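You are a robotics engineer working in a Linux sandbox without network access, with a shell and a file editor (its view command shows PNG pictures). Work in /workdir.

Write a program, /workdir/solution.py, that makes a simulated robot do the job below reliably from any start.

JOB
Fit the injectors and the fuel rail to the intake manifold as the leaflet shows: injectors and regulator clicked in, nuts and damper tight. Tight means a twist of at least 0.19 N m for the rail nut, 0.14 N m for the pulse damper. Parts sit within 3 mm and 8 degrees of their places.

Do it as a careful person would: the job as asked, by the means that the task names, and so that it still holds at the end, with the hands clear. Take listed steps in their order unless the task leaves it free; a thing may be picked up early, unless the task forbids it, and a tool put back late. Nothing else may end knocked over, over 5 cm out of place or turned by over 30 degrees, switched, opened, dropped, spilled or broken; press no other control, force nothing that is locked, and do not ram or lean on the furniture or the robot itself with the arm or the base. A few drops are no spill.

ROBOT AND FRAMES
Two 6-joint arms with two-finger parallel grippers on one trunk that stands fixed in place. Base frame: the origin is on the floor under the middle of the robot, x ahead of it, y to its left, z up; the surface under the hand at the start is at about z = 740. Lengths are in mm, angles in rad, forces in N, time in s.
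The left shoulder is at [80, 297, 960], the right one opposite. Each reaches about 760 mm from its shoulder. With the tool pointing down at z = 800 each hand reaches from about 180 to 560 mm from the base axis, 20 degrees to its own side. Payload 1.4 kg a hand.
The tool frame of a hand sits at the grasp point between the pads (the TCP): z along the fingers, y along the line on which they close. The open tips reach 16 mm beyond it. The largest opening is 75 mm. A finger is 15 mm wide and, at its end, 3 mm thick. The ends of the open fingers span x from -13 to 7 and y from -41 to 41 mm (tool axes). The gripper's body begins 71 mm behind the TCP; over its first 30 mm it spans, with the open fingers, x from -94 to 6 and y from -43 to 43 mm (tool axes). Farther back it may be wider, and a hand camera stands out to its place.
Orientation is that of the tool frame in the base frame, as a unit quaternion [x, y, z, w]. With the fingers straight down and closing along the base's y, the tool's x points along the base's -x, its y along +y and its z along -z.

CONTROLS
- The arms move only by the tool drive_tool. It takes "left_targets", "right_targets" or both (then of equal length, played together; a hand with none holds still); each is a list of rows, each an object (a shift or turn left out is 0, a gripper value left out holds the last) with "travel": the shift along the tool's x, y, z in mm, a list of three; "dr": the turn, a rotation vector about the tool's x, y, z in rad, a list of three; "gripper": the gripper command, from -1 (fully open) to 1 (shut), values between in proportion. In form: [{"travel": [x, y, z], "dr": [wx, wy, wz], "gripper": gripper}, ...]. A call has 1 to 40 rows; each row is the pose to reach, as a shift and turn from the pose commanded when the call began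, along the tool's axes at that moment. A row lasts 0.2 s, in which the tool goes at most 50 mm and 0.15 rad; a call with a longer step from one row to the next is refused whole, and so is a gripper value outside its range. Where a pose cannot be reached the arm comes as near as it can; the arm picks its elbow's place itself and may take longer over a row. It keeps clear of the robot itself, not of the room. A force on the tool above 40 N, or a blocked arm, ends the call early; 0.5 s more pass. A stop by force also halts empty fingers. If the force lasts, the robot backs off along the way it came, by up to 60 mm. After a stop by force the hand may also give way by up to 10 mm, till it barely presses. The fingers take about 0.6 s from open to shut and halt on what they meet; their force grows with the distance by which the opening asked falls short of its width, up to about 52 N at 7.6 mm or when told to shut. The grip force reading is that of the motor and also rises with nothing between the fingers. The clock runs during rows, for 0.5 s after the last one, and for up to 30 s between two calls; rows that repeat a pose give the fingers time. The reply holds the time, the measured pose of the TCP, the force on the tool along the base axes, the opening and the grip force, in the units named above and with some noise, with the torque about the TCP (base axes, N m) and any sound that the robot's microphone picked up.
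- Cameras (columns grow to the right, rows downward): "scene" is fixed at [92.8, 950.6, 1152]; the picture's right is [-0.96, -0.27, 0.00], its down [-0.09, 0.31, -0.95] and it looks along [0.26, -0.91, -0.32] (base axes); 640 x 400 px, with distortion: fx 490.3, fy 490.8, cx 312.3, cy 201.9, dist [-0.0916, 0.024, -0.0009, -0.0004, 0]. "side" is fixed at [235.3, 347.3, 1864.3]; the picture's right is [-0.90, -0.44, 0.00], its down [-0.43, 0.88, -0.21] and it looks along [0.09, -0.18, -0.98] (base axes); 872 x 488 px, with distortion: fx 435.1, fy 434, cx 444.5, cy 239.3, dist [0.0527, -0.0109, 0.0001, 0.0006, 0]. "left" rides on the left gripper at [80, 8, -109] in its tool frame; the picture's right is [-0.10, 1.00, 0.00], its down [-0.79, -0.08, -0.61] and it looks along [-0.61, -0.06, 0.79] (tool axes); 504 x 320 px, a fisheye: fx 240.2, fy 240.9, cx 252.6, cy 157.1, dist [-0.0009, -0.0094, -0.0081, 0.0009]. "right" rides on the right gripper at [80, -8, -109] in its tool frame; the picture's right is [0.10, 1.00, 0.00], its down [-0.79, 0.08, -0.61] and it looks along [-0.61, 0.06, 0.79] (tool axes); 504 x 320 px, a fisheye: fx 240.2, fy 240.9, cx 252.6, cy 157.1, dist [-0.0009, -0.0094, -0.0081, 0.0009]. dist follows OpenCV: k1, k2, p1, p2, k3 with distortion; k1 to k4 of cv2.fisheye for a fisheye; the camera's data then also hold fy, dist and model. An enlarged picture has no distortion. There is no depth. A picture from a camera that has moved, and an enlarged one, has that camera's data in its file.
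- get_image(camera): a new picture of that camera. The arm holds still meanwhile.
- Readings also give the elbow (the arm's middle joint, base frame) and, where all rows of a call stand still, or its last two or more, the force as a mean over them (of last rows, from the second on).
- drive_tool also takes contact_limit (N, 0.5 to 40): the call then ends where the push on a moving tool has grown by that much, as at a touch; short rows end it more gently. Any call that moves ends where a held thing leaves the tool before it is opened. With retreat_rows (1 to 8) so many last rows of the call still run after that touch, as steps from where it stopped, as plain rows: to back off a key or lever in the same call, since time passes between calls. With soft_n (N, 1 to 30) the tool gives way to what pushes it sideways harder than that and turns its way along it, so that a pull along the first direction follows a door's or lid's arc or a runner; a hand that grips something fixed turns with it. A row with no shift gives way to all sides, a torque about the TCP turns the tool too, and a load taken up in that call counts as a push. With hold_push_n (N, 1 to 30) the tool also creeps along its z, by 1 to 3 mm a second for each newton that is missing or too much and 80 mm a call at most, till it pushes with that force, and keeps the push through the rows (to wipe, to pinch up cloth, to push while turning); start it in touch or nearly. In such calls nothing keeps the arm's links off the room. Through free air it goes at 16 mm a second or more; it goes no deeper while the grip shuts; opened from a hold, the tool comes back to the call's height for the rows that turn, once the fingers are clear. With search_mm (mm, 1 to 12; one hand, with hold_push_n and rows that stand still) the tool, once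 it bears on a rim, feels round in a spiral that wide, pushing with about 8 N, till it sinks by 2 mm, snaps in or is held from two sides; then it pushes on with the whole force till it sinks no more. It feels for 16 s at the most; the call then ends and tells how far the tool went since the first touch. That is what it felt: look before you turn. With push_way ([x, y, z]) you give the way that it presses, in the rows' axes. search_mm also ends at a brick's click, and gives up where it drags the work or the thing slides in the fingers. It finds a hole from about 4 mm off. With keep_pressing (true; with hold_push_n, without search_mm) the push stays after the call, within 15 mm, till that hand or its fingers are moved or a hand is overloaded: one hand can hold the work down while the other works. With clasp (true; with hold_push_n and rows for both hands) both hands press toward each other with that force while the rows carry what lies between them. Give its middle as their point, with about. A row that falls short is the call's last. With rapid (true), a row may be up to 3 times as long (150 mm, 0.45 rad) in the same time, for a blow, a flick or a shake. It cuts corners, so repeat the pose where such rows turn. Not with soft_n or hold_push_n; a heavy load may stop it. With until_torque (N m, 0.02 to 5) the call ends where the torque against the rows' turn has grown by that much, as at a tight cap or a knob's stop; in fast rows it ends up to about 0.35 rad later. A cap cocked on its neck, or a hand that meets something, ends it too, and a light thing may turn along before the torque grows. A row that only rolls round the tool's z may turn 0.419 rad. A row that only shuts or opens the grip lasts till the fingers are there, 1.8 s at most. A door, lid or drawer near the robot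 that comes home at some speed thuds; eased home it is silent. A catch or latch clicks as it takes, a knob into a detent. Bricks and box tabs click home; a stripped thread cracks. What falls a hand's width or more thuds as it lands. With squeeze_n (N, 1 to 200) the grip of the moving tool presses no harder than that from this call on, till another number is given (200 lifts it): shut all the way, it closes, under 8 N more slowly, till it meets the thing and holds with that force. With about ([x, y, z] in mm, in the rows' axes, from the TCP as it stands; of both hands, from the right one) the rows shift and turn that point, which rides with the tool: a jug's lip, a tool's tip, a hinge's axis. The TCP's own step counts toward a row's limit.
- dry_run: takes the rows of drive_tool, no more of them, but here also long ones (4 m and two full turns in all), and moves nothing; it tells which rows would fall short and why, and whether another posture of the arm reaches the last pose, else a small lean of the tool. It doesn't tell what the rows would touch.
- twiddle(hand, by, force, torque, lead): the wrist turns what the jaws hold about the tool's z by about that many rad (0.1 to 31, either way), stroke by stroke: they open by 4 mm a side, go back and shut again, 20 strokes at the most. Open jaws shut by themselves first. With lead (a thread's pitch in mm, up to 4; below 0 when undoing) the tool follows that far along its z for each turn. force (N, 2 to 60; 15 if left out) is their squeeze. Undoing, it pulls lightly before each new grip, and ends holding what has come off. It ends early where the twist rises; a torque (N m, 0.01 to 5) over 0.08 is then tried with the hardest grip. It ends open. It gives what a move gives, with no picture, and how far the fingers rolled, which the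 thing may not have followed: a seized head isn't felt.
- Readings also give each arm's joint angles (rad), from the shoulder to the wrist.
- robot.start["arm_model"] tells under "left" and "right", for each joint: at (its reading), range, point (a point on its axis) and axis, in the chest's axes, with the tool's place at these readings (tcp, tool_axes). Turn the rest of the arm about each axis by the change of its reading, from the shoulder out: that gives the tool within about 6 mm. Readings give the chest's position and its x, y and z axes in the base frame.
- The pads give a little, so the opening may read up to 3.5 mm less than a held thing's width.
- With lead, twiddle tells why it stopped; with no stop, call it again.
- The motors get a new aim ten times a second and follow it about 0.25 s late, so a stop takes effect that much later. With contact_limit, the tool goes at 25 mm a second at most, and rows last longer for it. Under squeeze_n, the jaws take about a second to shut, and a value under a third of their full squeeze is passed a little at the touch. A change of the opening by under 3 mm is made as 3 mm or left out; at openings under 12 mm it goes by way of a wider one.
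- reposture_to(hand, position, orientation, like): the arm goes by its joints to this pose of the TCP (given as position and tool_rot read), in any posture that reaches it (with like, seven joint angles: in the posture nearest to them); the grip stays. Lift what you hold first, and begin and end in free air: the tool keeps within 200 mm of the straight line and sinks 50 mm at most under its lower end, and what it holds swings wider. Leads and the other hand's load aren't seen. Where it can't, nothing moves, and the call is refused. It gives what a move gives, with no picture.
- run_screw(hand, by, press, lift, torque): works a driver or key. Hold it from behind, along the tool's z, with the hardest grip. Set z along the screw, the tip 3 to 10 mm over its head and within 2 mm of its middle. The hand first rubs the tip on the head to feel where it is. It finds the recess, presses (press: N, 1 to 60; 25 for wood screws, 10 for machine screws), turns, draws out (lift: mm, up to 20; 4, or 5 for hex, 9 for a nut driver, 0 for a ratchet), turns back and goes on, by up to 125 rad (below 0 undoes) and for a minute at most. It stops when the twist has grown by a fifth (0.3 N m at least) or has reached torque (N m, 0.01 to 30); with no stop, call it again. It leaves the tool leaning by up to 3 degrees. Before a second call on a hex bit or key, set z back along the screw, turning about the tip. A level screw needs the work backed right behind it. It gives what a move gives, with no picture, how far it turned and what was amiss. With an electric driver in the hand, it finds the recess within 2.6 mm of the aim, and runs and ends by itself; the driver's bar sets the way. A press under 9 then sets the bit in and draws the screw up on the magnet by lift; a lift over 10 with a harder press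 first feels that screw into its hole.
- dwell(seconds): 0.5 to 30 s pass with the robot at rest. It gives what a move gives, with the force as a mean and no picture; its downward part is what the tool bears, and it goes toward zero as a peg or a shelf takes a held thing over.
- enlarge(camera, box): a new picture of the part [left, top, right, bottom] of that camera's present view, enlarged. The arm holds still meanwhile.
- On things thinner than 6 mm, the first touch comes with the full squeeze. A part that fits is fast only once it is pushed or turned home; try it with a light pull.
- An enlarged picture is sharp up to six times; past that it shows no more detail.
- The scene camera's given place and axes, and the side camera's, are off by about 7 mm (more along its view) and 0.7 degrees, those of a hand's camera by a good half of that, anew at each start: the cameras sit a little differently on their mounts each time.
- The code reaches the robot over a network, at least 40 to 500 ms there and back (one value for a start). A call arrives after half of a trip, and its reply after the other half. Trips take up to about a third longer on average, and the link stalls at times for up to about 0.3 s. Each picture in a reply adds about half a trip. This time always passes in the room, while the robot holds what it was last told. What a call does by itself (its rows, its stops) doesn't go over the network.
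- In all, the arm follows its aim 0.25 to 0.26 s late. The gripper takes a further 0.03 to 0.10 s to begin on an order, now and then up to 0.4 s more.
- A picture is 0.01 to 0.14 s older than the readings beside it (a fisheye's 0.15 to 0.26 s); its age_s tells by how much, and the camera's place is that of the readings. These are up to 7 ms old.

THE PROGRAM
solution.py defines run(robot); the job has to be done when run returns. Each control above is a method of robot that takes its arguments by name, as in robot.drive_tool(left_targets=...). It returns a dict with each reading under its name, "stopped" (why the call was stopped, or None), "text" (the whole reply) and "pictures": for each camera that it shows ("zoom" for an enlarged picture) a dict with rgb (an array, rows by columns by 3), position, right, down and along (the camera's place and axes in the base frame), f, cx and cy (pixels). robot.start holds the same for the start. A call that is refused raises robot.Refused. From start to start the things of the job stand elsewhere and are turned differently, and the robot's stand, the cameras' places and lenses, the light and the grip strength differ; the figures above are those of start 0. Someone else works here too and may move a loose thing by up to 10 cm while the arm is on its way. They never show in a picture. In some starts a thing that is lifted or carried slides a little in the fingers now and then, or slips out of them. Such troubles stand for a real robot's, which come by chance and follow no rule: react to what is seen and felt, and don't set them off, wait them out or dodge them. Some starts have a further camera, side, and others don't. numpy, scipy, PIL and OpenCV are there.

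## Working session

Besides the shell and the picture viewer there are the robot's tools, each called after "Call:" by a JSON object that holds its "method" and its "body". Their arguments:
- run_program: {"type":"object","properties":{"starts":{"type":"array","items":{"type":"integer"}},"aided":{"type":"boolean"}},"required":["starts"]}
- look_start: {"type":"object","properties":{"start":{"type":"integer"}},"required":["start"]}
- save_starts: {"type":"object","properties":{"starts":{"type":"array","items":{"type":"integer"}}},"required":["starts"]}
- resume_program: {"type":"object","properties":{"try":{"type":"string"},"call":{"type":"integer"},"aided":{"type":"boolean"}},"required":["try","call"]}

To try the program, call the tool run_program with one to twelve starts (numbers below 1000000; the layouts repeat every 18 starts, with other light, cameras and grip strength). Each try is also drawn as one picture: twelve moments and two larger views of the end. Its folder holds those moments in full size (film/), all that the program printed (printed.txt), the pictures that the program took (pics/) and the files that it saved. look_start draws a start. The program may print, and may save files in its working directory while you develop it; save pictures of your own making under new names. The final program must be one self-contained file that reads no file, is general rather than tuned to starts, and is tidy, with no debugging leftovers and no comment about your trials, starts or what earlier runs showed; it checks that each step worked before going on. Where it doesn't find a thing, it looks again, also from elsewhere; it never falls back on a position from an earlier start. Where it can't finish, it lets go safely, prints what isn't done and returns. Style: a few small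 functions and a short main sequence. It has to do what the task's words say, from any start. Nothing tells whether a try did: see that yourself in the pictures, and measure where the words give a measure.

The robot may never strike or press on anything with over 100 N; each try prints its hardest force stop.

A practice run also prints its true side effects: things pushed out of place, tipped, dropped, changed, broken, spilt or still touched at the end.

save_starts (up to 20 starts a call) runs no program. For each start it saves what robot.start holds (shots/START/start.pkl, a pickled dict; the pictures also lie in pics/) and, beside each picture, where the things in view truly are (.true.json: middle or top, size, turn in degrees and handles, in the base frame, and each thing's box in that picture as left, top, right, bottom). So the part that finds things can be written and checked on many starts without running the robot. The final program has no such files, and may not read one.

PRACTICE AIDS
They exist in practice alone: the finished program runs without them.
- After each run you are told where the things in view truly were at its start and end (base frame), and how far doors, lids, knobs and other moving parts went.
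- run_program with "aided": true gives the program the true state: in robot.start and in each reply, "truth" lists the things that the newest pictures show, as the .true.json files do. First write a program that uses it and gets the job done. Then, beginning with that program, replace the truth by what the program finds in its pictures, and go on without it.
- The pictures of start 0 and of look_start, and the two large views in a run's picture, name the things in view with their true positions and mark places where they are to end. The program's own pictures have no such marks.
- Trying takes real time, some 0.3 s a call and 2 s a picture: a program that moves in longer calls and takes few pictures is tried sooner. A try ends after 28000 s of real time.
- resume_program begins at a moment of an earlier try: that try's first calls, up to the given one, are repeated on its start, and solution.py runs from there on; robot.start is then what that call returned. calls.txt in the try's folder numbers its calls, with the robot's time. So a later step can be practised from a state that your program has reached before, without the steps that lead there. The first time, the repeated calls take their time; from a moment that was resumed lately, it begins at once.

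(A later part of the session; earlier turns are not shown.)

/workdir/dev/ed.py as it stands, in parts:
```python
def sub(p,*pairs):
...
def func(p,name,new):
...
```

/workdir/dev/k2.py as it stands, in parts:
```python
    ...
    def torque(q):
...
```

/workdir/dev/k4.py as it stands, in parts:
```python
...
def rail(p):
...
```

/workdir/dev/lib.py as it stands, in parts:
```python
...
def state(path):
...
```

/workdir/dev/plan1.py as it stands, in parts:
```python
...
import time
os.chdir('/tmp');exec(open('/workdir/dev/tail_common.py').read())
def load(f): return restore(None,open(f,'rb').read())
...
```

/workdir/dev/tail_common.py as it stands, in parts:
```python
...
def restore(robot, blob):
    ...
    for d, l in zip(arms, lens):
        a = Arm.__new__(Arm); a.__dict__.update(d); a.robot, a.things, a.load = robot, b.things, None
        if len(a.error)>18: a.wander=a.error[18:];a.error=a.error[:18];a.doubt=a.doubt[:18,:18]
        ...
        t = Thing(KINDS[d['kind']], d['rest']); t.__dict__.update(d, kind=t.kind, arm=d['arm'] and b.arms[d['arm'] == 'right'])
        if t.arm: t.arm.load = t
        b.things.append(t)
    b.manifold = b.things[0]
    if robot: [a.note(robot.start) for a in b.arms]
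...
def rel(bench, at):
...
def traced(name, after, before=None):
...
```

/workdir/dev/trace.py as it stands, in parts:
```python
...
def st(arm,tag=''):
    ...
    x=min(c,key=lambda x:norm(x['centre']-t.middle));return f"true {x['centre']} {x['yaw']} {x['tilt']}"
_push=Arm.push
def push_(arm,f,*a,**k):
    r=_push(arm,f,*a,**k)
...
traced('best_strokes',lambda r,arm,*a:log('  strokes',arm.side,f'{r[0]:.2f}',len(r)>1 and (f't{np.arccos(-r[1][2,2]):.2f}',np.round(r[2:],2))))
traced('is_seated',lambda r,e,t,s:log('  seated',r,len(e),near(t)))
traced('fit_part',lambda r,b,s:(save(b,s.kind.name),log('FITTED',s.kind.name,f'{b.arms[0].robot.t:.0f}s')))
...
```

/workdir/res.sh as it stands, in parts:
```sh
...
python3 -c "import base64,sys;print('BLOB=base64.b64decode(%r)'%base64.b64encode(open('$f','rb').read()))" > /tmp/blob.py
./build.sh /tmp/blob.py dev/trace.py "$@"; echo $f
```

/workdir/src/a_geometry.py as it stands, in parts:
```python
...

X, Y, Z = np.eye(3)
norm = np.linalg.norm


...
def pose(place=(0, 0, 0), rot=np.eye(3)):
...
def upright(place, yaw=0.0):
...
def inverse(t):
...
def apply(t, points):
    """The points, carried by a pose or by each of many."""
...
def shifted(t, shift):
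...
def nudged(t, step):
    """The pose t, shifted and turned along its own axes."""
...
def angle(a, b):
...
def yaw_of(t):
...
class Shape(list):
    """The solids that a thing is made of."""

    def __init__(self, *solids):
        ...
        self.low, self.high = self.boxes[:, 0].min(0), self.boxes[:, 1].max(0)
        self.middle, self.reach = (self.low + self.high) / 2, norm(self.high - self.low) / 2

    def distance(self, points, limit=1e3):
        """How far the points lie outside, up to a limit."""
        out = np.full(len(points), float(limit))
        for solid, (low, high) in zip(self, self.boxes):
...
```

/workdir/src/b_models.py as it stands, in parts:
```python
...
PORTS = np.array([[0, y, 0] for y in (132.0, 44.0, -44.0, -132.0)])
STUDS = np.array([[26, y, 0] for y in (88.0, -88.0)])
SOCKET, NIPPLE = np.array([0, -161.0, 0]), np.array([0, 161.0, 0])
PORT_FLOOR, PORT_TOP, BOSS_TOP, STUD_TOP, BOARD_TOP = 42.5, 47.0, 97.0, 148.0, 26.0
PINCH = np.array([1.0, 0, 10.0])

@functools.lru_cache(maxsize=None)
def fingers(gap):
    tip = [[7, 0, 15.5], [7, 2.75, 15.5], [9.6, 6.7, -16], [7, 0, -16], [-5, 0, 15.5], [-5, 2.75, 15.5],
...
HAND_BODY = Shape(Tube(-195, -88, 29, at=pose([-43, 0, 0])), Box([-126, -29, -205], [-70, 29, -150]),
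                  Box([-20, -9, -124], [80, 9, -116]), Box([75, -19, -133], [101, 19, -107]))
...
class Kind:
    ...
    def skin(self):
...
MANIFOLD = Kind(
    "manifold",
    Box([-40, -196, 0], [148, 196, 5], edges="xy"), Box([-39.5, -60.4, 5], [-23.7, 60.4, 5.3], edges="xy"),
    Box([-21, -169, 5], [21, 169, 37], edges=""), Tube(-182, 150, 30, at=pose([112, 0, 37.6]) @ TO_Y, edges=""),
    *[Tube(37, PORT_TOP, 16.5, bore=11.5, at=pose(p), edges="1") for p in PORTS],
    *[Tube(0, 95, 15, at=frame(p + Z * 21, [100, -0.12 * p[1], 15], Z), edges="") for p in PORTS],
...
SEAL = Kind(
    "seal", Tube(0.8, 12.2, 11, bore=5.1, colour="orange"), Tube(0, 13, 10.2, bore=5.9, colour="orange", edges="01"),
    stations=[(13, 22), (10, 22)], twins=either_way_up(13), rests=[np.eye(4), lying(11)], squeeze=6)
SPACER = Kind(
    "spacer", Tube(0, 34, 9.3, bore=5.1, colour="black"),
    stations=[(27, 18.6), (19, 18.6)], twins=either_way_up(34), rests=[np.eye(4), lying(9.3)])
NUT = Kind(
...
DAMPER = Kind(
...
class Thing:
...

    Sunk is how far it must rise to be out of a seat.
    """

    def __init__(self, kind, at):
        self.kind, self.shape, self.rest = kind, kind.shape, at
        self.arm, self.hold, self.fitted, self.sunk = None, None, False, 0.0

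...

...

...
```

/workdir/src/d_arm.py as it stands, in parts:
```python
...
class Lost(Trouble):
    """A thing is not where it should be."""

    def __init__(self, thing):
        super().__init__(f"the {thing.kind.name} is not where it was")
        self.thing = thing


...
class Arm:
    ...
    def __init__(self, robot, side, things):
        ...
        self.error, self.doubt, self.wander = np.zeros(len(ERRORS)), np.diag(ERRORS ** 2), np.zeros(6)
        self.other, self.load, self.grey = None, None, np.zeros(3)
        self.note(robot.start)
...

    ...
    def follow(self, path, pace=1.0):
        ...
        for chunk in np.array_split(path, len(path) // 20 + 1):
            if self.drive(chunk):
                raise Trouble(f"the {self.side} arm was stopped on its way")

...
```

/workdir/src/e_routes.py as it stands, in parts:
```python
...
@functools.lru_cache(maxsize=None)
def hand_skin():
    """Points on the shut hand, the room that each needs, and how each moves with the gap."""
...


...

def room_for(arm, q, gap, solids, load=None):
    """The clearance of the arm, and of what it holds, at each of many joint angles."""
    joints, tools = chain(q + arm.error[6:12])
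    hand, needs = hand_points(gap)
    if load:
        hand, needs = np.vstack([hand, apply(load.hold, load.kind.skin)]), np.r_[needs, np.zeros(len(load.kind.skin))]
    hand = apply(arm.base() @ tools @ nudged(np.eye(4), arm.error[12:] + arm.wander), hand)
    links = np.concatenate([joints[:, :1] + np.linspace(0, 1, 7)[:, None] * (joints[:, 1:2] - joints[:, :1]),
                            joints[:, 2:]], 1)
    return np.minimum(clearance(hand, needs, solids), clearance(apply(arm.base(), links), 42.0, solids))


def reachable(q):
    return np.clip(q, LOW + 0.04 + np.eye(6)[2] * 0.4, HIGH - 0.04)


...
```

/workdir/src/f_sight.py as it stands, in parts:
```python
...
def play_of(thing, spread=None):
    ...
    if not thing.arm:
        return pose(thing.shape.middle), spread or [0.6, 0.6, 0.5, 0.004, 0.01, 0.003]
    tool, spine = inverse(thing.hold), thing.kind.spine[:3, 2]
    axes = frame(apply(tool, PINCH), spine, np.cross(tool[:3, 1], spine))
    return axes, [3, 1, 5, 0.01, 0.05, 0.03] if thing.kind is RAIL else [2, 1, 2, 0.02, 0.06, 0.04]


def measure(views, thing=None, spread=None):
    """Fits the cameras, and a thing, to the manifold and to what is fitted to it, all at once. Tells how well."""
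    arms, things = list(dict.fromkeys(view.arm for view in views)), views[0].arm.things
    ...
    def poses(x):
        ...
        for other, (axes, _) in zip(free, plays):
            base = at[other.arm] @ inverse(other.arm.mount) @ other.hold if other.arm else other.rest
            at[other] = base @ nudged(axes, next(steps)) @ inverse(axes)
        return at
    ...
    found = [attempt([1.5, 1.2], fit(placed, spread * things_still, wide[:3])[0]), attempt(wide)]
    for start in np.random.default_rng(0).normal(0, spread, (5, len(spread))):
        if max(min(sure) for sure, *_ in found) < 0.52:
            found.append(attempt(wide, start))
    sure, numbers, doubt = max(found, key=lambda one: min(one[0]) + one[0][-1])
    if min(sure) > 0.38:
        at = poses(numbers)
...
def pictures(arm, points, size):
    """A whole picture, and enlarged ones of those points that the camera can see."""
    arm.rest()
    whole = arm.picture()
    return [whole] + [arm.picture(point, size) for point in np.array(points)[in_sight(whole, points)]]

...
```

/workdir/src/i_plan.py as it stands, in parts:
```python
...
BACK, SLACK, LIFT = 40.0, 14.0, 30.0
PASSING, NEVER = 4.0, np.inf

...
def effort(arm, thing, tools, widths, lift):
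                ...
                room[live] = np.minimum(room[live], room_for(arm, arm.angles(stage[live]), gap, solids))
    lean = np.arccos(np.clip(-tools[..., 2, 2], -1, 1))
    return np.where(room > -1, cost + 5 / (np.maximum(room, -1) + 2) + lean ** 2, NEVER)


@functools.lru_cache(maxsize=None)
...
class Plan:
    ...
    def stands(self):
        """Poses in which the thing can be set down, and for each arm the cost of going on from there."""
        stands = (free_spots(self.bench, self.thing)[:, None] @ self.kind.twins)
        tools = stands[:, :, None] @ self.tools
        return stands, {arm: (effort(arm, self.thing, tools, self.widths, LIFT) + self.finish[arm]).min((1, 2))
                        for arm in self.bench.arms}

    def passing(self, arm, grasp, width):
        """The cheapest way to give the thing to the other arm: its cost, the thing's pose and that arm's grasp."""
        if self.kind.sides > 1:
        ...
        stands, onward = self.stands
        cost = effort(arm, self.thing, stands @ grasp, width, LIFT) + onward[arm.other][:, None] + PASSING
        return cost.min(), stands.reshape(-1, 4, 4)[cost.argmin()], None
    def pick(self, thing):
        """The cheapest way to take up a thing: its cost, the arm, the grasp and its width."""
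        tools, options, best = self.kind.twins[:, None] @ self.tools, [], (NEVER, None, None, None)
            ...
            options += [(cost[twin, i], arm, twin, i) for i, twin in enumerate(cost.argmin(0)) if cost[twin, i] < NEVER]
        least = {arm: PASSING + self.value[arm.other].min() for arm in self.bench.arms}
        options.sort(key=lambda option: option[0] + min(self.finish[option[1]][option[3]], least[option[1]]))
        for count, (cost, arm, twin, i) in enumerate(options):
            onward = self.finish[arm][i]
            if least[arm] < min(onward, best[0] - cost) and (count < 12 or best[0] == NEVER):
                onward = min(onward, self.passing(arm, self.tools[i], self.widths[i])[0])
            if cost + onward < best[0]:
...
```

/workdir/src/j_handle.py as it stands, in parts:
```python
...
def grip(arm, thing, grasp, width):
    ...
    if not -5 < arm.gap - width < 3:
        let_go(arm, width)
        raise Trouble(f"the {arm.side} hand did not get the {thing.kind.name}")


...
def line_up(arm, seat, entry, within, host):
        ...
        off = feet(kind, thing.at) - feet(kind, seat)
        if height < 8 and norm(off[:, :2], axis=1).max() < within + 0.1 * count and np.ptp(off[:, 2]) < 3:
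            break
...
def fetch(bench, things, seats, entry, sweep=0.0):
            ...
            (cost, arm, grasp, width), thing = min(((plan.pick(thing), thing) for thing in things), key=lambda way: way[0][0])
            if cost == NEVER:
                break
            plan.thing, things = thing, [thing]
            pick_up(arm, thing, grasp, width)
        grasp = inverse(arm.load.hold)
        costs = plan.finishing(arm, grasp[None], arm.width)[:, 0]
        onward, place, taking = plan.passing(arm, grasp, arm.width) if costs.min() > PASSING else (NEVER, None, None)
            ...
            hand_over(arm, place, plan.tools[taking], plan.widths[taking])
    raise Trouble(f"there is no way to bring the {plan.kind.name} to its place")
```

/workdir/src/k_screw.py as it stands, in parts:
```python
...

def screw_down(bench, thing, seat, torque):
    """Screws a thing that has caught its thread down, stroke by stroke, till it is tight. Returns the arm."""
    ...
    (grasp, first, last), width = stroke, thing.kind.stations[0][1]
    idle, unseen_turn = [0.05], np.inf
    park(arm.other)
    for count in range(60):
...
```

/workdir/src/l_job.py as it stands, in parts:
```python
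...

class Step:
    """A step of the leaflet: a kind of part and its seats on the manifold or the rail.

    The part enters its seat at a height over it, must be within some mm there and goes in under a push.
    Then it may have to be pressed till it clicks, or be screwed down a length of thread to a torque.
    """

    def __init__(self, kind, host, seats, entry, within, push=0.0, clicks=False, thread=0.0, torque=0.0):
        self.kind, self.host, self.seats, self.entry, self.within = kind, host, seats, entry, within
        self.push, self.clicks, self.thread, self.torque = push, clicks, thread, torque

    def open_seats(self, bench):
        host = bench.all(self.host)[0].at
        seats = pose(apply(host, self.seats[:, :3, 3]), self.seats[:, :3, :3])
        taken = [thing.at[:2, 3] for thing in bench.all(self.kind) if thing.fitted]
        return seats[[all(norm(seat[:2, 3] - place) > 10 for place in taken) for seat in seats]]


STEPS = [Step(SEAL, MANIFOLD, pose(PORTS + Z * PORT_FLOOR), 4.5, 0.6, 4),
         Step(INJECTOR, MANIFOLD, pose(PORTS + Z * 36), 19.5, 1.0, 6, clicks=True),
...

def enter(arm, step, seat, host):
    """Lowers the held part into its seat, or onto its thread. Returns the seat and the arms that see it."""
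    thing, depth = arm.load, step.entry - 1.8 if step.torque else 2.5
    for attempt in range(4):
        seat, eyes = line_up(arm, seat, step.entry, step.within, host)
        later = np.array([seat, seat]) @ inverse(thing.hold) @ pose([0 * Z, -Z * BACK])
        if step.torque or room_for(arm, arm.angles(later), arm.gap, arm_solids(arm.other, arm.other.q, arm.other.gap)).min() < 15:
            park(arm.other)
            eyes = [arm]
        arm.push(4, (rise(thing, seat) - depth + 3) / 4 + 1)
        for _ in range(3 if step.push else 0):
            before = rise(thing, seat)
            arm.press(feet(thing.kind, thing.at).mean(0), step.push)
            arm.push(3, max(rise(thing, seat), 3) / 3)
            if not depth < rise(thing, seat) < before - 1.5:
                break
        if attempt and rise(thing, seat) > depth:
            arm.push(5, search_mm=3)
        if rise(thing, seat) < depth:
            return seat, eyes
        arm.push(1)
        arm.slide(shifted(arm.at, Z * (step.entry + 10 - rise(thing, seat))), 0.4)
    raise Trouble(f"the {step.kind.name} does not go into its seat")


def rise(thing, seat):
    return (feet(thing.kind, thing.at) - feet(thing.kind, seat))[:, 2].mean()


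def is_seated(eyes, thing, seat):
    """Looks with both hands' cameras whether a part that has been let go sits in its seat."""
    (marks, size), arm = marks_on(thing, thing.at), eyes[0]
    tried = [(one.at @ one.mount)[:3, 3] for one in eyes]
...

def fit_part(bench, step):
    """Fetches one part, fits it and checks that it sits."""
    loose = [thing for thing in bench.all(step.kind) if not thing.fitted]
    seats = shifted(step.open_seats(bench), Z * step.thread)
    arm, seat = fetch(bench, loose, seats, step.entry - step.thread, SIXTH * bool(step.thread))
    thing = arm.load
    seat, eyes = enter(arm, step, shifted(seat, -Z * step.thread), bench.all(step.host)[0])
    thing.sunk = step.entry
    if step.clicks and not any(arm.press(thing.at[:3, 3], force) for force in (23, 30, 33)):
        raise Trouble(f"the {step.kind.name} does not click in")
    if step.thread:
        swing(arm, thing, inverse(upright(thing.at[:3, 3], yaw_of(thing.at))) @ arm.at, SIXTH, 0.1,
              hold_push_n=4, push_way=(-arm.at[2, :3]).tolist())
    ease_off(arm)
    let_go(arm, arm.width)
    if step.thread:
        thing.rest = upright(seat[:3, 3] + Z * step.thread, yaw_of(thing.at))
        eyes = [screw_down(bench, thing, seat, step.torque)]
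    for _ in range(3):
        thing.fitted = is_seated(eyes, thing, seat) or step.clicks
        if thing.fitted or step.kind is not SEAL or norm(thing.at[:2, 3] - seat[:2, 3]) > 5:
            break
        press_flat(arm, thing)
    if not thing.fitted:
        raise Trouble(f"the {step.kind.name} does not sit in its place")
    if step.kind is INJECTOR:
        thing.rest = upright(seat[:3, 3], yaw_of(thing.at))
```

View /workdir/start0/pics/000_side.png

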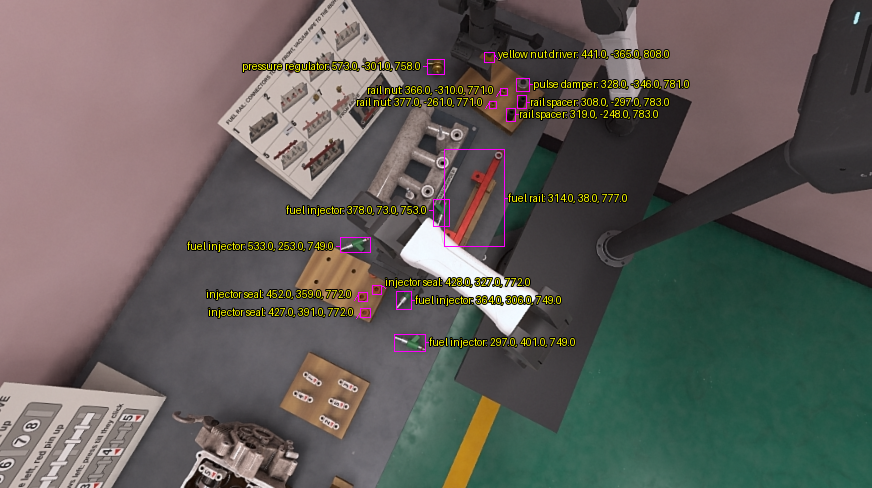

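```bash
cd /workdir; cat > /tmp/e.py <<'EOF'
import sys;sys.path.insert(0,'dev')
from ed import *
sub('src/a_geometry.py',
('''        self.middle, self.reach = (self.low + self.high) / 2, norm(self.high - self.low) / 2

    def distance(self, points, limit=1e3):''','''        self.middle, self.reach = (self.low + self.high) / 2, norm(self.high - self.low) / 2
        self.tips = np.reshape([apply(solid.at, Z * (solid.z1 - TIP)) for solid in solids
                                if isinstance(solid, Tube) and 2 < solid.r1 < 6], (-1, 3))

    def distance(self, points, limit=1e3):'''),
('''    """The solids that a thing is made of."""''','''    """The solids that a thing is made of. Its tips are the middles of balls in the ends of its thin rods."""'''),
('X, Y, Z = np.eye(3)\n','X, Y, Z = np.eye(3)\nTIP = 4.0\n'))
sub('src/b_models.py',
('''    Sunk is how far it must rise to be out of a seat.''','''    Sunk is how far it must rise to be out of its seat.'''),
('''self.arm, self.hold, self.fitted, self.sunk = None, None, False, 0.0''','''self.arm, self.hold, self.seat, self.fitted, self.sunk = None, None, None, False, 0.0'''))
sub('src/d_arm.py',
('''self.other, self.load, self.grey = None, None, np.zeros(3)''','''self.other, self.load, self.grey, self.mishaps = None, None, np.zeros(3), []'''),
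('''            if self.drive(chunk):
                raise Trouble(f"the {self.side} arm was stopped on its way")''','''            before = norm(self.force)
            if self.drive(chunk) or norm(self.force) > max(before, 24):
                raise Trouble(f"the {self.side} arm was stopped on its way")'''))
func('src/e_routes.py','hand_skin','''
def margin(points):
    """The room that the hand needs at points in its frame: the more, the farther from the fingertips."""
    return np.clip(0.06 * norm(points - PINCH, axis=-1) - 1, 0, 9)


@functools.lru_cache(maxsize=None)
def hand_skin():
    """Points on the shut hand, the room that each needs, and how each moves with the gap."""
    jaws = np.vstack([Shape(*fingers(0)[:2]).skin(6), Shape(*fingers(0)[2:6]).skin(15)])
    points = np.vstack([jaws, Shape(fingers(0)[6], *HAND_BODY).skin(22)])
    return points, margin(points), np.sign(points) * Y / 2 * (np.arange(len(points)) < len(jaws))[:, None]
''')
sub('src/e_routes.py',('''@functools.lru_cache(maxsize=None)
def margin(points):''','''def margin(points):'''))
func('src/e_routes.py','room_for','''
def room_for(arm, q, gap, solids, load=None):
    """The clearance of the arm, and of what it holds, at each of many joint angles."""
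    joints, tools = chain(q + arm.error[6:12])
    tools = arm.base() @ tools @ nudged(np.eye(4), arm.error[12:] + arm.wander)
    hand, needs = hand_points(gap)
    if load:
        hand, needs = np.vstack([hand, apply(load.hold, load.kind.skin)]), np.r_[needs, np.zeros(len(load.kind.skin))]
    links = np.concatenate([joints[:, :1] + np.linspace(0, 1, 7)[:, None] * (joints[:, 1:2] - joints[:, :1]),
                            joints[:, 2:]], 1)
    tips = apply(inverse(tools), np.vstack([apply(at, shape.tips) for shape, at in solids] + [0 * Z]))
    spare = Shape(*fingers(round(gap)), *HAND_BODY).distance(tips.reshape(-1, 3), 38).reshape(len(q), -1) - TIP - margin(tips)
    return np.min([spare.min(1), clearance(apply(tools, hand), needs, solids),
                   clearance(apply(arm.base(), links), 42.0, solids)], 0)
''')
sub('src/f_sight.py',
('''        return pose(thing.shape.middle), spread or [0.6, 0.6, 0.5, 0.004, 0.01, 0.003]''','''        return pose(thing.shape.middle), spread or [0.8, 0.8, 0.5, 0.002, 0.025, 0.004]'''),
('''[3, 1, 5, 0.01, 0.05, 0.03] if thing.kind is RAIL''','''[3, 1, 5, 0.01, 0.05, 0.004] if thing.kind is RAIL'''),
('''def measure(views, thing=None, spread=None):
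    """Fits the cameras, and a thing, to the manifold and to what is fitted to it, all at once. Tells how well."""''','''def measure(views, thing=None, spread=None, good=0.52):
    """Fits the cameras, and a thing, to the manifold and to what is fitted to it, all at once. Tells how well.

    It starts anew from elsewhere, some times, till the fit is good.
    """'''),
('''            base = at[other.arm] @ inverse(other.arm.mount) @ other.hold if other.arm else other.rest
''','''            base = other.seat if other.fitted else other.rest
            base = at[other.arm] @ inverse(other.arm.mount) @ other.hold if other.arm else base
'''),
('''    for start in np.random.default_rng(0).normal(0, spread, (5, len(spread))):
        if max(min(sure) for sure, *_ in found) < 0.52:
            found.append(attempt(wide, start))
    sure, numbers, doubt = max(found, key=lambda one: min(one[0]) + one[0][-1])
''','''    for count, start in enumerate([*np.random.default_rng(0).normal(0, spread, (8, len(spread))), None]):
        sure, numbers, doubt = max(found, key=lambda one: min(one[0]) + one[0][-1])
        if start is None or min(sure) > 0.52 and sure[-1] > good:
            break
        found.append(attempt(wide[1:], numbers + start * (things_still < 1)) if count % 2 else attempt(wide, start))
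'''))
sub('src/i_plan.py',
('''    lean = np.arccos(np.clip(-tools[..., 2, 2], -1, 1))
''','''    lean = np.arccos(np.clip(-tools[..., 2, 2], -1, 1))
    for mishap in arm.mishaps:
        cost = cost + 4 * np.exp(-(((tools - mishap) / [0.4, 0.4, 0.4, 30]) ** 2).sum((-1, -2)))
'''),
('''PASSING, NEVER = 4.0, np.inf''','''PASSING, SHIFTING, NEVER = 4.0, 100.0, np.inf'''),
('''        """Poses in which the thing can be set down, and for each arm the cost of going on from there."""
        stands = (free_spots(self.bench, self.thing)[:, None] @ self.kind.twins)
        tools = stands[:, :, None] @ self.tools
        return stands, {arm: (effort(arm, self.thing, tools, self.widths, LIFT) + self.finish[arm]).min((1, 2))
                        for arm in self.bench.arms}
''','''        """Poses in which the thing can be set down, and the cost of going on from there."""
        stands = (free_spots(self.bench, self.thing)[:, None] @ self.kind.twins)
        tools = stands[:, :, None] @ self.tools
        return stands, np.min([effort(arm, self.thing, tools, self.widths, LIFT) + self.finish[arm]
                               for arm in self.bench.arms], (0, 2, 3))
'''),
('''onward[arm.other][:, None] + PASSING''','''onward[:, None] + PASSING'''),
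('''        """The cheapest way to give the thing to the other arm: its cost, the thing's pose and that arm's grasp."""''',
 '''        """The cheapest way to a new grip: its cost, the thing's pose, and the other arm's grasp if it takes over."""'''),
('''        """The cheapest way to take up a thing: its cost, the arm, the grasp and its width."""''',
 '''        """The cheapest way to take up a thing, if only to shift it: its cost, the arm, the grasp and its width."""'''),
('''        least = {arm: PASSING + self.value[arm.other].min() for arm in self.bench.arms}
        options.sort(key=lambda option: option[0] + min(self.finish[option[1]][option[3]], least[option[1]]))
        for count, (cost, arm, twin, i) in enumerate(options):
            onward = self.finish[arm][i]
            if least[arm] < min(onward, best[0] - cost) and (count < 12 or best[0] == NEVER):
''','''        least = PASSING + min(value.min() for value in self.value.values())
        options.sort(key=lambda option: option[0] + min(self.finish[option[1]][option[3]], least))
        for count, (cost, arm, twin, i) in enumerate(options):
            onward = min(self.finish[arm][i], SHIFTING)
            if least < min(onward, best[0] - cost) and count < (12 if best[0] < SHIFTING else 60):
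'''))
sub('src/j_handle.py',
('''            if cost == NEVER:
                break
            plan.thing, things = thing, [thing]
''','''            plan.thing, things = thing, [thing]
            if cost == NEVER:
                break
'''),
('''    raise Trouble(f"there is no way to bring the {plan.kind.name} to its place")''','''    raise Lost(next((thing for thing in things if thing.arm), things[0]), "cannot be brought to its place as it lies")'''),
('''        if height < 8 and norm''','''        if height < 8 and norm'''))
sub('src/d_arm.py',
('''    """A thing is not where it should be."""

    def __init__(self, thing):
        super().__init__(f"the {thing.kind.name} is not where it was")''','''    """A thing has to be laid down, if it is held, and looked for anew."""

    def __init__(self, thing, why="is not where it was"):
        super().__init__(f"the {thing.kind.name} {why}")'''))
func('src/l_job.py','Step','''
class Step:
    """A step of the leaflet: a kind of part and its seats on the manifold or the rail.

    The part enters its seat at a height over it, must be within some mm there and goes in to a depth, under a push.
    Then it may have to be pressed till it clicks, or be screwed down a length of thread to a torque.
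    """

    def __init__(self, kind, host, seats, entry, within, depth=2.5, push=0.0, clicks=False, thread=0.0, torque=0.0):
        self.kind, self.host, self.seats, self.entry, self.within, self.depth = kind, host, seats, entry, within, depth
        self.push, self.clicks, self.thread, self.torque = push, clicks, thread, torque

    def open_seats(self, bench):
        host = bench.all(self.host)[0].at
        seats = pose(apply(host, self.seats[:, :3, 3]), self.seats[:, :3, :3])
        taken = [thing.at[:2, 3] for thing in bench.all(self.kind) if thing.fitted]
        return seats[[all(norm(seat[:2, 3] - place) > 10 for place in taken) for seat in seats]]
''')
s=open('src/l_job.py').read()
i=s.index('STEPS = [');j=s.index('def enter')
s=s[:i]+'''STEPS = [Step(SEAL, MANIFOLD, pose(PORTS + Z * PORT_FLOOR), 4.5, 0.6, push=4),
         Step(INJECTOR, MANIFOLD, pose(PORTS + Z * 36), 19.5, 1.0, push=6, clicks=True),
         Step(SPACER, MANIFOLD, pose(STUDS + Z * BOSS_TOP), 51, 0.8, push=4),
         Step(RAIL, MANIFOLD, pose([Z * 102.7]), 17.5, 0.8, 10.5),
         Step(NUT, MANIFOLD, pose(STUDS + Z * 137.8), 10.2, 0.6, 8.4, thread=7.4, torque=0.19),
         Step(REGULATOR, RAIL, upright([SOCKET + Z * 36.2], -np.pi / 2), 8.8, 0.7, push=9, clicks=True),
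         Step(DAMPER, RAIL, pose([NIPPLE + Z * 37.8]), 9.2, 0.6, 7.4, thread=4.2, torque=0.14)]


'''+s[j:]
open('src/l_job.py','w').write(s)
func('src/l_job.py','enter','''
def enter(arm, step, seat, host):
    """Lowers the held part into its seat, or onto its thread. Returns the seat and the arms that see it.

    The rail goes on in a soft grip, as a firm one would lever the injectors out of their clicks.
    """
    thing = arm.load
    for attempt in range(4):
        seat, eyes = line_up(arm, seat, step.entry, step.within, host)
        later = np.array([seat, seat]) @ inverse(thing.hold) @ pose([0 * Z, -Z * BACK])
        if step.torque or room_for(arm, arm.angles(later), arm.gap, arm_solids(arm.other, arm.other.q, arm.other.gap)).min() < 15:
            park(arm.other)
            eyes = [arm]
        if thing.kind is RAIL:
            arm.jaws(0, 5)
        force = 3 if thing.kind is RAIL else 4
        arm.push(force, (rise(thing, seat) - step.depth + 3) / force + 1)
        for _ in range(3 if step.push else 0):
            before = rise(thing, seat)
            arm.press(feet(thing.kind, thing.at).mean(0), step.push)
            arm.push(3, max(rise(thing, seat), 3) / 3)
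            if not step.depth < rise(thing, seat) < before - 1.5:
                break
        if attempt and rise(thing, seat) > step.depth and thing.kind is not RAIL:
            arm.push(5, search_mm=3)
        if rise(thing, seat) < step.depth:
            return seat, eyes
        arm.push(1)
        arm.jaws(0, thing.kind.squeeze)
        arm.slide(shifted(arm.at, Z * (step.entry + 10 - rise(thing, seat))), 0.4)
    raise Trouble(f"the {step.kind.name} does not go into its seat")
''')
func('src/l_job.py','is_seated','''
def is_seated(eyes, thing):
    """Looks with both hands' cameras whether a part that has been let go sits in its seat."""
    thing.rest, arm = thing.seat, eyes[0]
    (marks, size), tried = marks_on(thing, thing.seat), [(one.at @ one.mount)[:3, 3] for one in eyes]
    for attempt in range(3):
        if attempt or len(eyes) < 2:
            eyes = [arm, arm.other][:1 + go_and_see(arm.other, marks.mean(0), 260, 0.6, tried, thing)]
            tried.append((arm.other.at @ arm.other.mount)[:3, 3])
        slack = (0.1 + 0.1 * attempt) * min(1, 30 / thing.shape.reach)
        views = [view for one in eyes for view in pictures(one, marks, size)]
        if measure(views, thing, [2, 2, 3, slack, slack, slack / 2], 0.6) > 0.38:
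            off = feet(thing.kind, thing.at) - feet(thing.kind, thing.seat)
            return norm(off, axis=1).max() < 2.6 and angle(thing.at[:3, 2], thing.seat[:3, 2]) < 0.1
    raise Lost(thing)
''')
func('src/l_job.py','fit_part','''
def fit_part(bench, step):
    """Fetches one part, first of all one that is in the way of a seat, fits it and checks that it sits."""
    loose = [thing for thing in bench.all(step.kind) if not thing.fitted]
    seats = shifted(step.open_seats(bench), Z * step.thread)
    loose = [thing for thing in loose if thing.arm or norm(seats[:, :3, 3] - thing.at[:3, 3], axis=1).min() < 30] or loose
    arm, seat = fetch(bench, loose, seats, step.entry - step.thread, SIXTH * bool(step.thread))
    thing = arm.load
    thing.seat, eyes = enter(arm, step, shifted(seat, -Z * step.thread), bench.all(step.host)[0])
    thing.sunk = step.entry
    if step.clicks and not any(arm.press(thing.at[:3, 3], force) for force in (23, 30, 33)):
        raise Trouble(f"the {step.kind.name} does not click in")
    if step.thread:
        swing(arm, thing, inverse(upright(thing.at[:3, 3], yaw_of(thing.at))) @ arm.at, SIXTH, 0.1,
              hold_push_n=4, push_way=(-arm.at[2, :3]).tolist())
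    ease_off(arm)
    let_go(arm, arm.width)
    if step.thread:
        thing.rest = upright(thing.seat[:3, 3] + Z * step.thread, yaw_of(thing.at))
        eyes = [screw_down(bench, thing, step.torque)]
    for _ in range(3):
        thing.fitted = is_seated(eyes, thing) or step.clicks
        if thing.fitted or step.kind is not SEAL or norm(thing.at[:2, 3] - thing.seat[:2, 3]) > 5:
            break
        press_flat(arm, thing)
    if not thing.fitted:
        raise Trouble(f"the {step.kind.name} does not sit in its place")
    if step.kind is INJECTOR:
        thing.rest = upright(thing.seat[:3, 3], yaw_of(thing.at))
''')
sub('src/k_screw.py',('def screw_down(bench, thing, seat, torque):','def screw_down(bench, thing, torque):'),
('''    idle, unseen_turn = [0.05], np.inf
''','''    seat, idle, unseen_turn = thing.seat, [0.05], np.inf
'''),
('''            let_go(arm, width)
            return arm''','''            let_go(arm, width)
            thing.seat = upright(seat[:3, 3], yaw_of(thing.at))
            return arm'''))
sub('src/m_main.py',('''        arm.rest()
        if arm.load and arm.gap < 3:''','''        arm.rest()
        arm.mishaps.append(arm.at)
        if arm.load and arm.gap < 3:'''))
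sub('dev/trace.py',("traced('is_seated',lambda r,e,t,s:","traced('is_seated',lambda r,e,t:"),
("_push=Arm.push\n","""_follow=Arm.follow
def follow_(arm,*a,**k):
    try: _follow(arm,*a,**k)
    finally:
        if norm(arm.force)>13: st(arm,'FORCE')
Arm.follow=follow_
_push=Arm.push
"""))
sub('dev/tail_common.py',("a.robot, a.things, a.load = robot, b.things, None","a.robot, a.things, a.load = robot, b.things, None; a.mishaps=d.get('mishaps',[])"),
("        if t.arm: t.arm.load = t\n","        if t.arm: t.arm.load = t\n        if t.seat is None and t.fitted: t.seat=t.rest\n"))
EOF
python3 /tmp/e.py && ./build.sh dev/trace.py dev/full.py && cat dev/plan1.py
```

```text
2166 solution.py
from lib import *
import time
os.chdir('/tmp');exec(open('/workdir/dev/tail_common.py').read())
def load(f): return restore(None,open(f,'rb').read())
def seats_of(b,kind):
    M=b.manifold.at
    P={SEAL:[pose(p+Z*42.5) for p in PORTS],INJECTOR:[pose(p+Z*30.8) for p in PORTS],SPACER:[pose(p+Z*97) for p in STUDS],RAIL:[pose(Z*103)],NUT:[pose(p+Z*147) for p in STUDS],
       REGULATOR:[upright(SOCKET+Z*138,-np.pi/2)],DAMPER:[pose(NIPPLE+Z*149)]}[kind]
    return M@np.array(P)
def desc(kind,g):
    g=inverse(kind.spine)@g;p=apply(g,PINCH);return f'h{p[2]:.0f} t{np.arccos(-g[2,2]):.2f}'
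def job(f):
    b=load(f);out=f[14:27]+'\n'
    for kind,entry in((SEAL,5),(INJECTOR,20),(SPACER,51),(RAIL,17),(NUT,1),(REGULATOR,10),(DAMPER,1)):
        seats=seats_of(b,kind);out+=f' {kind.name[:6]}({len(grasps(kind)[0])}):'
        while len(seats):
            things=[t for t in b.all(kind) if not t.fitted]
            if not things: break
            t0=time.time();plan=Plan(b,things[0],seats,entry+20,1.05*(kind in(NUT,DAMPER)))
            (cost,arm,g,w),thing=min(((plan.pick(t),t) for t in things),key=lambda x:x[0][0]);plan.thing=thing
            if cost==NEVER: out+=f' NONE(fin {[round(v.min(),1) for v in plan.finish.values()]})';break
            out+=f' [{cost:.1f} '
            for _ in range(4):
                out+=f'{arm.side[0]} {desc(kind,g)} '
                c=plan.finishing(arm,g[None],w)[:,0];on,place,tk=plan.passing(arm,g,w) if c.min()>PASSING else (NEVER,0,0)
                if c.min()<on: break
                if tk is None: thing.rest=place;_,arm,g,w=plan.pick(thing);out+='_'
                else: arm,g,w=arm.other,plan.tools[tk],plan.widths[tk];out+='>'
            seat=plan.seats[c.argmin()];thing.rest=seat;thing.fitted=True
            seats=seats[norm(seats[:,:2,3]-seat[:2,3],axis=1)>5];out+=f'{time.time()-t0:.0f}s]'
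        out+='\n'
    print(out,end='',flush=True)
if __name__=='__main__':
    import multiprocessing as mp
    cv2.setNumThreads(1);F=sorted(glob.glob('/workdir/runs/'+sys.argv[1]+'/st/*survey.pkl'));mp.Pool(2).map(job,F,1)
```

```bash
cd /workdir; ls runs/*/st/*survey.pkl | awk -F/ '{print $2}' | tr '\n' ' '; sed -i "s/INJECTOR:\[pose(p+Z\*30.8)/INJECTOR:[pose(p+Z*36)/; s/pose(p+Z\*147)/pose(p+Z*145.2)/; s/NIPPLE+Z\*149/NIPPLE+Z*144.7/; s/(NUT,1)/(NUT,3)/; s/(DAMPER,1)/(DAMPER,5)/; s/thing.rest=seat;thing.fitted=True/thing.rest=thing.seat=seat;thing.fitted=True/" dev/plan1.py; cd dev; OMP_NUM_THREADS=1 timeout 560 python3 plan1.py '032_start[13]'
```

```text
010_start0 011_start0 011_start15 011_start16 011_start2 011_start5 011_start9 031_start1 032_start1 032_start3 032_start4 032_start6 032_start1/st
 seal(22): [3.7 l h13 t0.15 2s] [4.1 r h13 t0.60 1s] [5.1 l h13 t0.75 1s] [5.5 l h13 t0.75 3s]
 inject(537): [7.9 l h27 t1.20 >r h72 t0.30 2s] [12.9 l h72 t0.90 >r h27 t2.10 >l h72 t0.60 2s] NONE(fin [np.float64(1.7), np.float64(0.7)])
 spacer(22): [2.9 r h27 t0.45 1s] [4.2 r h27 t0.60 0s]
 rail(99): [1.9 r h18 t2.10 0s]
 nut(11): [2.8 r h10 t0.30 1s] [4.1 r h10 t0.60 0s]
 regula(390): [20.3 r h23 t1.80 >l h23 t2.70 >r h23 t0.30 1s]
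 damper(11): [4.0 r h20 t0.75 0s]
032_start3/st
 seal(22): [2.3 l h13 t0.00 2s] [2.6 r h13 t0.00 2s] [3.3 l h13 t0.15 1s] [4.1 r h13 t0.60 1s]
 inject(537): [6.4 l h27 t2.10 >r h72 t0.30 6s] [6.6 l h27 t1.50 >r h72 t0.30 5s] [7.3 l h27 t1.50 >r h72 t0.30 4s] [8.2 l h27 t1.50 >r h72 t0.30 2s]
 spacer(22): [2.7 r h27 t0.45 1s] [2.8 r h27 t0.45 1s]
 rail(99): [0.9 r h-0 t1.80 0s]
 nut(11): [2.3 r h11 t0.15 1s] [2.7 r h10 t0.30 1s]
 regula(390): [13.3 r h23 t1.50 >l h23 t2.70 >r h35 t0.30 2s]
 damper(11): [1.9 r h20 t0.45 1s]
```

```bash
cd /workdir; grep -E "inspect inj|SURVEY" runs/032_start1/log.txt | cut -c1-170; python3 - <<'EOF'
import json,glob
for k in range(18):
    f=glob.glob(f'shots/{k}/pics/*.true.json');d={}
    for x in f:
        for t in json.load(open(x)) if isinstance(json.load(open(x)),list) else json.load(open(x))['things']:
            d[(t['name'],tuple(t.get('centre') or t.get('top') or t.get('middle')))]=t
    m=[c for (n,c) in d if 'manifold' in n]
    print(k,m[:1],'INJ',[c for (n,c) in d if n=='fuel injector'],'REG',[c for (n,c) in d if 'regul' in n])
EOF
```

```text
[ 112   151] inspect injector [648. 105. 751.] 0.62 [151.3 231.3   5.4] z[-0.8  -0.57  0.18] x[-0.59  0.8  -0.1 ]
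[ 118   162] inspect injector [653. 320. 751.] 0.61 [150.9 377.1   9.1] z[-0.5   0.87  0.01] x[0.86 0.5  0.05]
[ 124   171] inspect injector [542. 126. 751.] 0.57 [ 55.1 212.    8.7] z[-0.99  0.11 -0.  ] x[-0.11 -0.99  0.09]
[ 130   186] inspect injector [638. 210. 751.] 0.51 [ 88.4 260.    7. ] z[0.45 0.89 0.01] x[ 0.89 -0.45  0.07]
[ 130   186] SURVEY {'rail rest': 0} [537.21 -97.02 740.  ]
0 [] INJ [(364.0, 306.0, 749.0), (533.0, 253.0, 749.0), (297.0, 401.0, 749.0), (378.0, 73.0, 753.0)] REG [(573.0, -301.0, 758.0)]
1 [] INJ [(647.0, 308.0, 749.0), (648.0, 103.0, 753.0), (541.0, 126.0, 749.0), (619.0, 198.0, 749.0)] REG [(544.0, -523.0, 758.0)]
2 [] INJ [(666.0, 481.0, 749.0), (802.0, 445.0, 749.0), (528.0, 233.0, 760.0), (427.0, 424.0, 749.0)] REG [(413.0, -177.0, 758.0)]
3 [] INJ [(606.0, 303.0, 749.0), (443.0, 336.0, 749.0), (538.0, 180.0, 749.0), (437.0, 109.0, 753.0)] REG [(283.0, -328.0, 758.0)]
4 [] INJ [(519.0, 142.0, 755.0), (429.0, 426.0, 749.0), (316.0, 235.0, 749.0), (542.0, 391.0, 749.0)] REG [(483.0, -472.0, 758.0)]
5 [] INJ [(578.0, 412.0, 749.0), (328.0, 391.0, 749.0), (491.0, 177.0, 755.0), (595.0, 276.0, 749.0)] REG [(431.0, -411.0, 758.0)]
6 [] INJ [(470.0, 150.0, 753.0), (358.0, 396.0, 749.0), (606.0, 299.0, 749.0), (468.0, 374.0, 749.0)] REG [(301.0, -367.0, 758.0)]
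7 [] INJ [(644.0, 369.0, 749.0), (636.0, 483.0, 749.0), (675.0, 302.0, 749.0), (303.0, 406.0, 749.0)] REG [(444.0, -377.0, 758.0)]
8 [] INJ [(415.0, 59.0, 752.0), (693.0, 268.0, 749.0), (598.0, 222.0, 749.0), (686.0, 112.0, 749.0)] REG [(304.0, -432.0, 758.0)]
9 [] INJ [(383.0, 202.0, 749.0), (511.0, -37.0, 777.0), (576.0, 137.0, 755.0), (393.0, 345.0, 749.0)] REG [(639.0, -349.0, 758.0)]
10 [] INJ [(698.0, 321.0, 749.0), (399.0, 218.0, 749.0), (403.0, 359.0, 749.0), (710.0, 118.0, 749.0)] REG [(692.0, -214.0, 758.0)]
11 [] INJ [(279.0, 322.0, 749.0), (295.0, 507.0, 749.0), (415.0, 551.0, 749.0), (659.0, 480.0, 749.0)] REG [(642.0, -197.0, 758.0)]
12 [] INJ [(296.0, 469.0, 749.0), (431.0, 131.0, 753.0), (307.0, 357.0, 749.0), (300.0, 283.0, 749.0)] REG [(367.0, -76.0, 760.0)]
13 [] INJ [(354.0, 262.0, 749.0), (725.0, 234.0, 749.0), (475.0, 15.0, 753.0), (642.0, 163.0, 751.0)] REG [(579.0, -276.0, 758.0)]
14 [] INJ [(453.0, 414.0, 749.0), (633.0, 204.0, 753.0), (315.0, 321.0, 749.0), (592.0, 255.0, 749.0)] REG [(625.0, -219.0, 763.0)]
15 [] INJ [(447.0, 416.0, 749.0), (478.0, 161.0, 749.0), (417.0, 12.0, 750.0), (357.0, 289.0, 749.0)] REG [(401.0, -477.0, 758.0)]
16 [] INJ [(455.0, 252.0, 749.0), (697.0, 215.0, 750.0), (664.0, 382.0, 749.0), (648.0, 471.0, 749.0)] REG [(534.0, -334.0, 758.0)]
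17 [] INJ [(530.0, 339.0, 749.0), (547.0, 102.0, 752.0), (321.0, 191.0, 749.0), (414.0, -38.0, 750.0)] REG [(559.0, -384.0, 758.0)]
```

```bash
cd /workdir; cat > /tmp/a.py <<'EOF'
import sys;sys.path.insert(0,'dev')
from lib import *
import lib
b=state('runs/032_start1/st/*survey.pkl')
for t in b.things: print(t.kind.name,lib.rel(b,t.at)[:60])
tools,w=grasps(INJECTOR)
for t in b.all(INJECTOR):
    for arm in b.arms:
        T=t.at@tools
        s=strain(arm,T,T@pose(-Z*BACK),shifted(T,Z*LIFT))
        c=effort(arm,t,T,w,LIFT)
        print(t.middle.round(),arm.side,(s<NEVER).sum(),(c<NEVER).sum(),c.min().round(1))
EOF
OMP_NUM_THREADS=1 python3 /tmp/a.py
```

```text
manifold [0. 0. 0.] z[0. 0. 1.] x[1. 0. 0.]
seal board [-32.1 324.5  -3. ] z[ 0. -0.  1.] x[ 0.99  0.13 -0.  ]
fittings board [  39.4 -301.8   -2.2] z[0.   0.01 1.  ] x[ 1.   -0.08 -0.  
rail [-141.2  -43.1   12. ] z[-0.02  0.01  1.  ] x[ 1.   -0.05  0
leaflet [272.8 -64.5  -7.2] z[0.06 0.01 1.  ] x[ 0.98  0.2  -0.06]
nut driver [ 110.7 -345.7   18.5] z[0.01 0.01 1.  ] x[-1.    0.03  0.01
spacer [ -31.4 -246.1   24. ] z[0.02 0.02 1.  ] x[-1.    0.01  0.02
spacer [ -35.7 -297.9   24.6] z[0.02 0.02 1.  ] x[-0.99  0.12  0.02
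nut [  28.7 -251.5   25.1] z[-0.01  0.01  1.  ] x[-0.56 -0.83 -0
nut [  24.8 -302.1   25.4] z[-0.01  0.01  1.  ] x[-1.    0.08 -0
damper [  -9.5 -343.1   27.2] z[0.01 0.02 1.  ] x[-1.   -0.06  0.01
regulator [   0.8 -410.8   19.6] z[ 0.43 -0.87 -0.23] x[ 0.9   0.45 -0
seal [-121.1  358.8   22.3] z[ 0. -0.  1.] x[-1.    0.03  0.  ]
seal [-93.4 329.9  22.5] z[ 0.01 -0.    1.  ] x[-1.    0.03  0.01
seal [-113.3  295.1   22.7] z[ 0.01 -0.    1.  ] x[-1.    0.05  0
seal [-85.2 266.3  22.4] z[ 0.01 -0.    1.  ] x[-1.   -0.    0.01
injector [151.3 231.3   5.4] z[-0.8  -0.57  0.18] x[-0.59  0.8  -0.1 
injector [150.9 377.1   9.1] z[-0.5   0.87  0.01] x[0.86 0.5  0.05]
injector [ 55.1 212.    8.7] z[-0.99  0.11 -0.  ] x[-0.11 -0.99  0.09
injector [ 88.4 260.    7. ] z[0.45 0.89 0.01] x[ 0.89 -0.45  0.07]
[661. 105. 753.] left 91 2 2.0
[661. 105. 753.] right 71 0 inf
[661. 311. 749.] left 55 0 inf
[661. 311. 749.] right 0 0 inf
[553. 128. 748.] left 32 3 2.3
[553. 128. 748.] right 79 0 inf
[636. 202. 747.] left 48 0 inf
[636. 202. 747.] right 6 0 inf
```

Call:
{"method": "look_start", "body": {"start": 1}}

```text
time_s: 0.0
left_position: [268.5, 450.2, 1023.8]
left_tool_rot: [-0.003, 1.0, 0.005, 0.0]
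left_force: [0.5, 0.0, 0.4]
left_moment: [0.03, -0.02, -0.01]
left_finger_gap: 75.0
left_grip_force: 0.1
left_joint angles: [-0.531, 0.091, 0.0, 1.557, 1.489, 1.58, -0.527]
left_elbow: [97.9, 321.9, 1222.8]
right_position: [286.8, -171.0, 1024.9]
right_tool_rot: [-0.002, 1.0, 0.003, 0.0]
right_force: [-1.0, 0.1, -0.4]
right_moment: [0.05, -0.02, -0.04]
right_finger_gap: 75.0
right_grip_force: 0.0
right_joint angles: [0.443, 0.117, 0.0, 1.522, 1.499, 1.567, 0.44]
right_elbow: [106.0, -278.1, 1222.1]
chest position: [0.0, 0.0, 960.0]
chest axes: [[1.0, 0.0004, 0.0], [-0.0004, 1.0, 0.0], [0.0, 0.0, 1.0]]
pictures: runs/035_start1/pics/000_scene.png, runs/035_start1/pics/000_right.png, runs/035_start1/pics/000_left.png, runs/035_start1/pics/000_side.png
```

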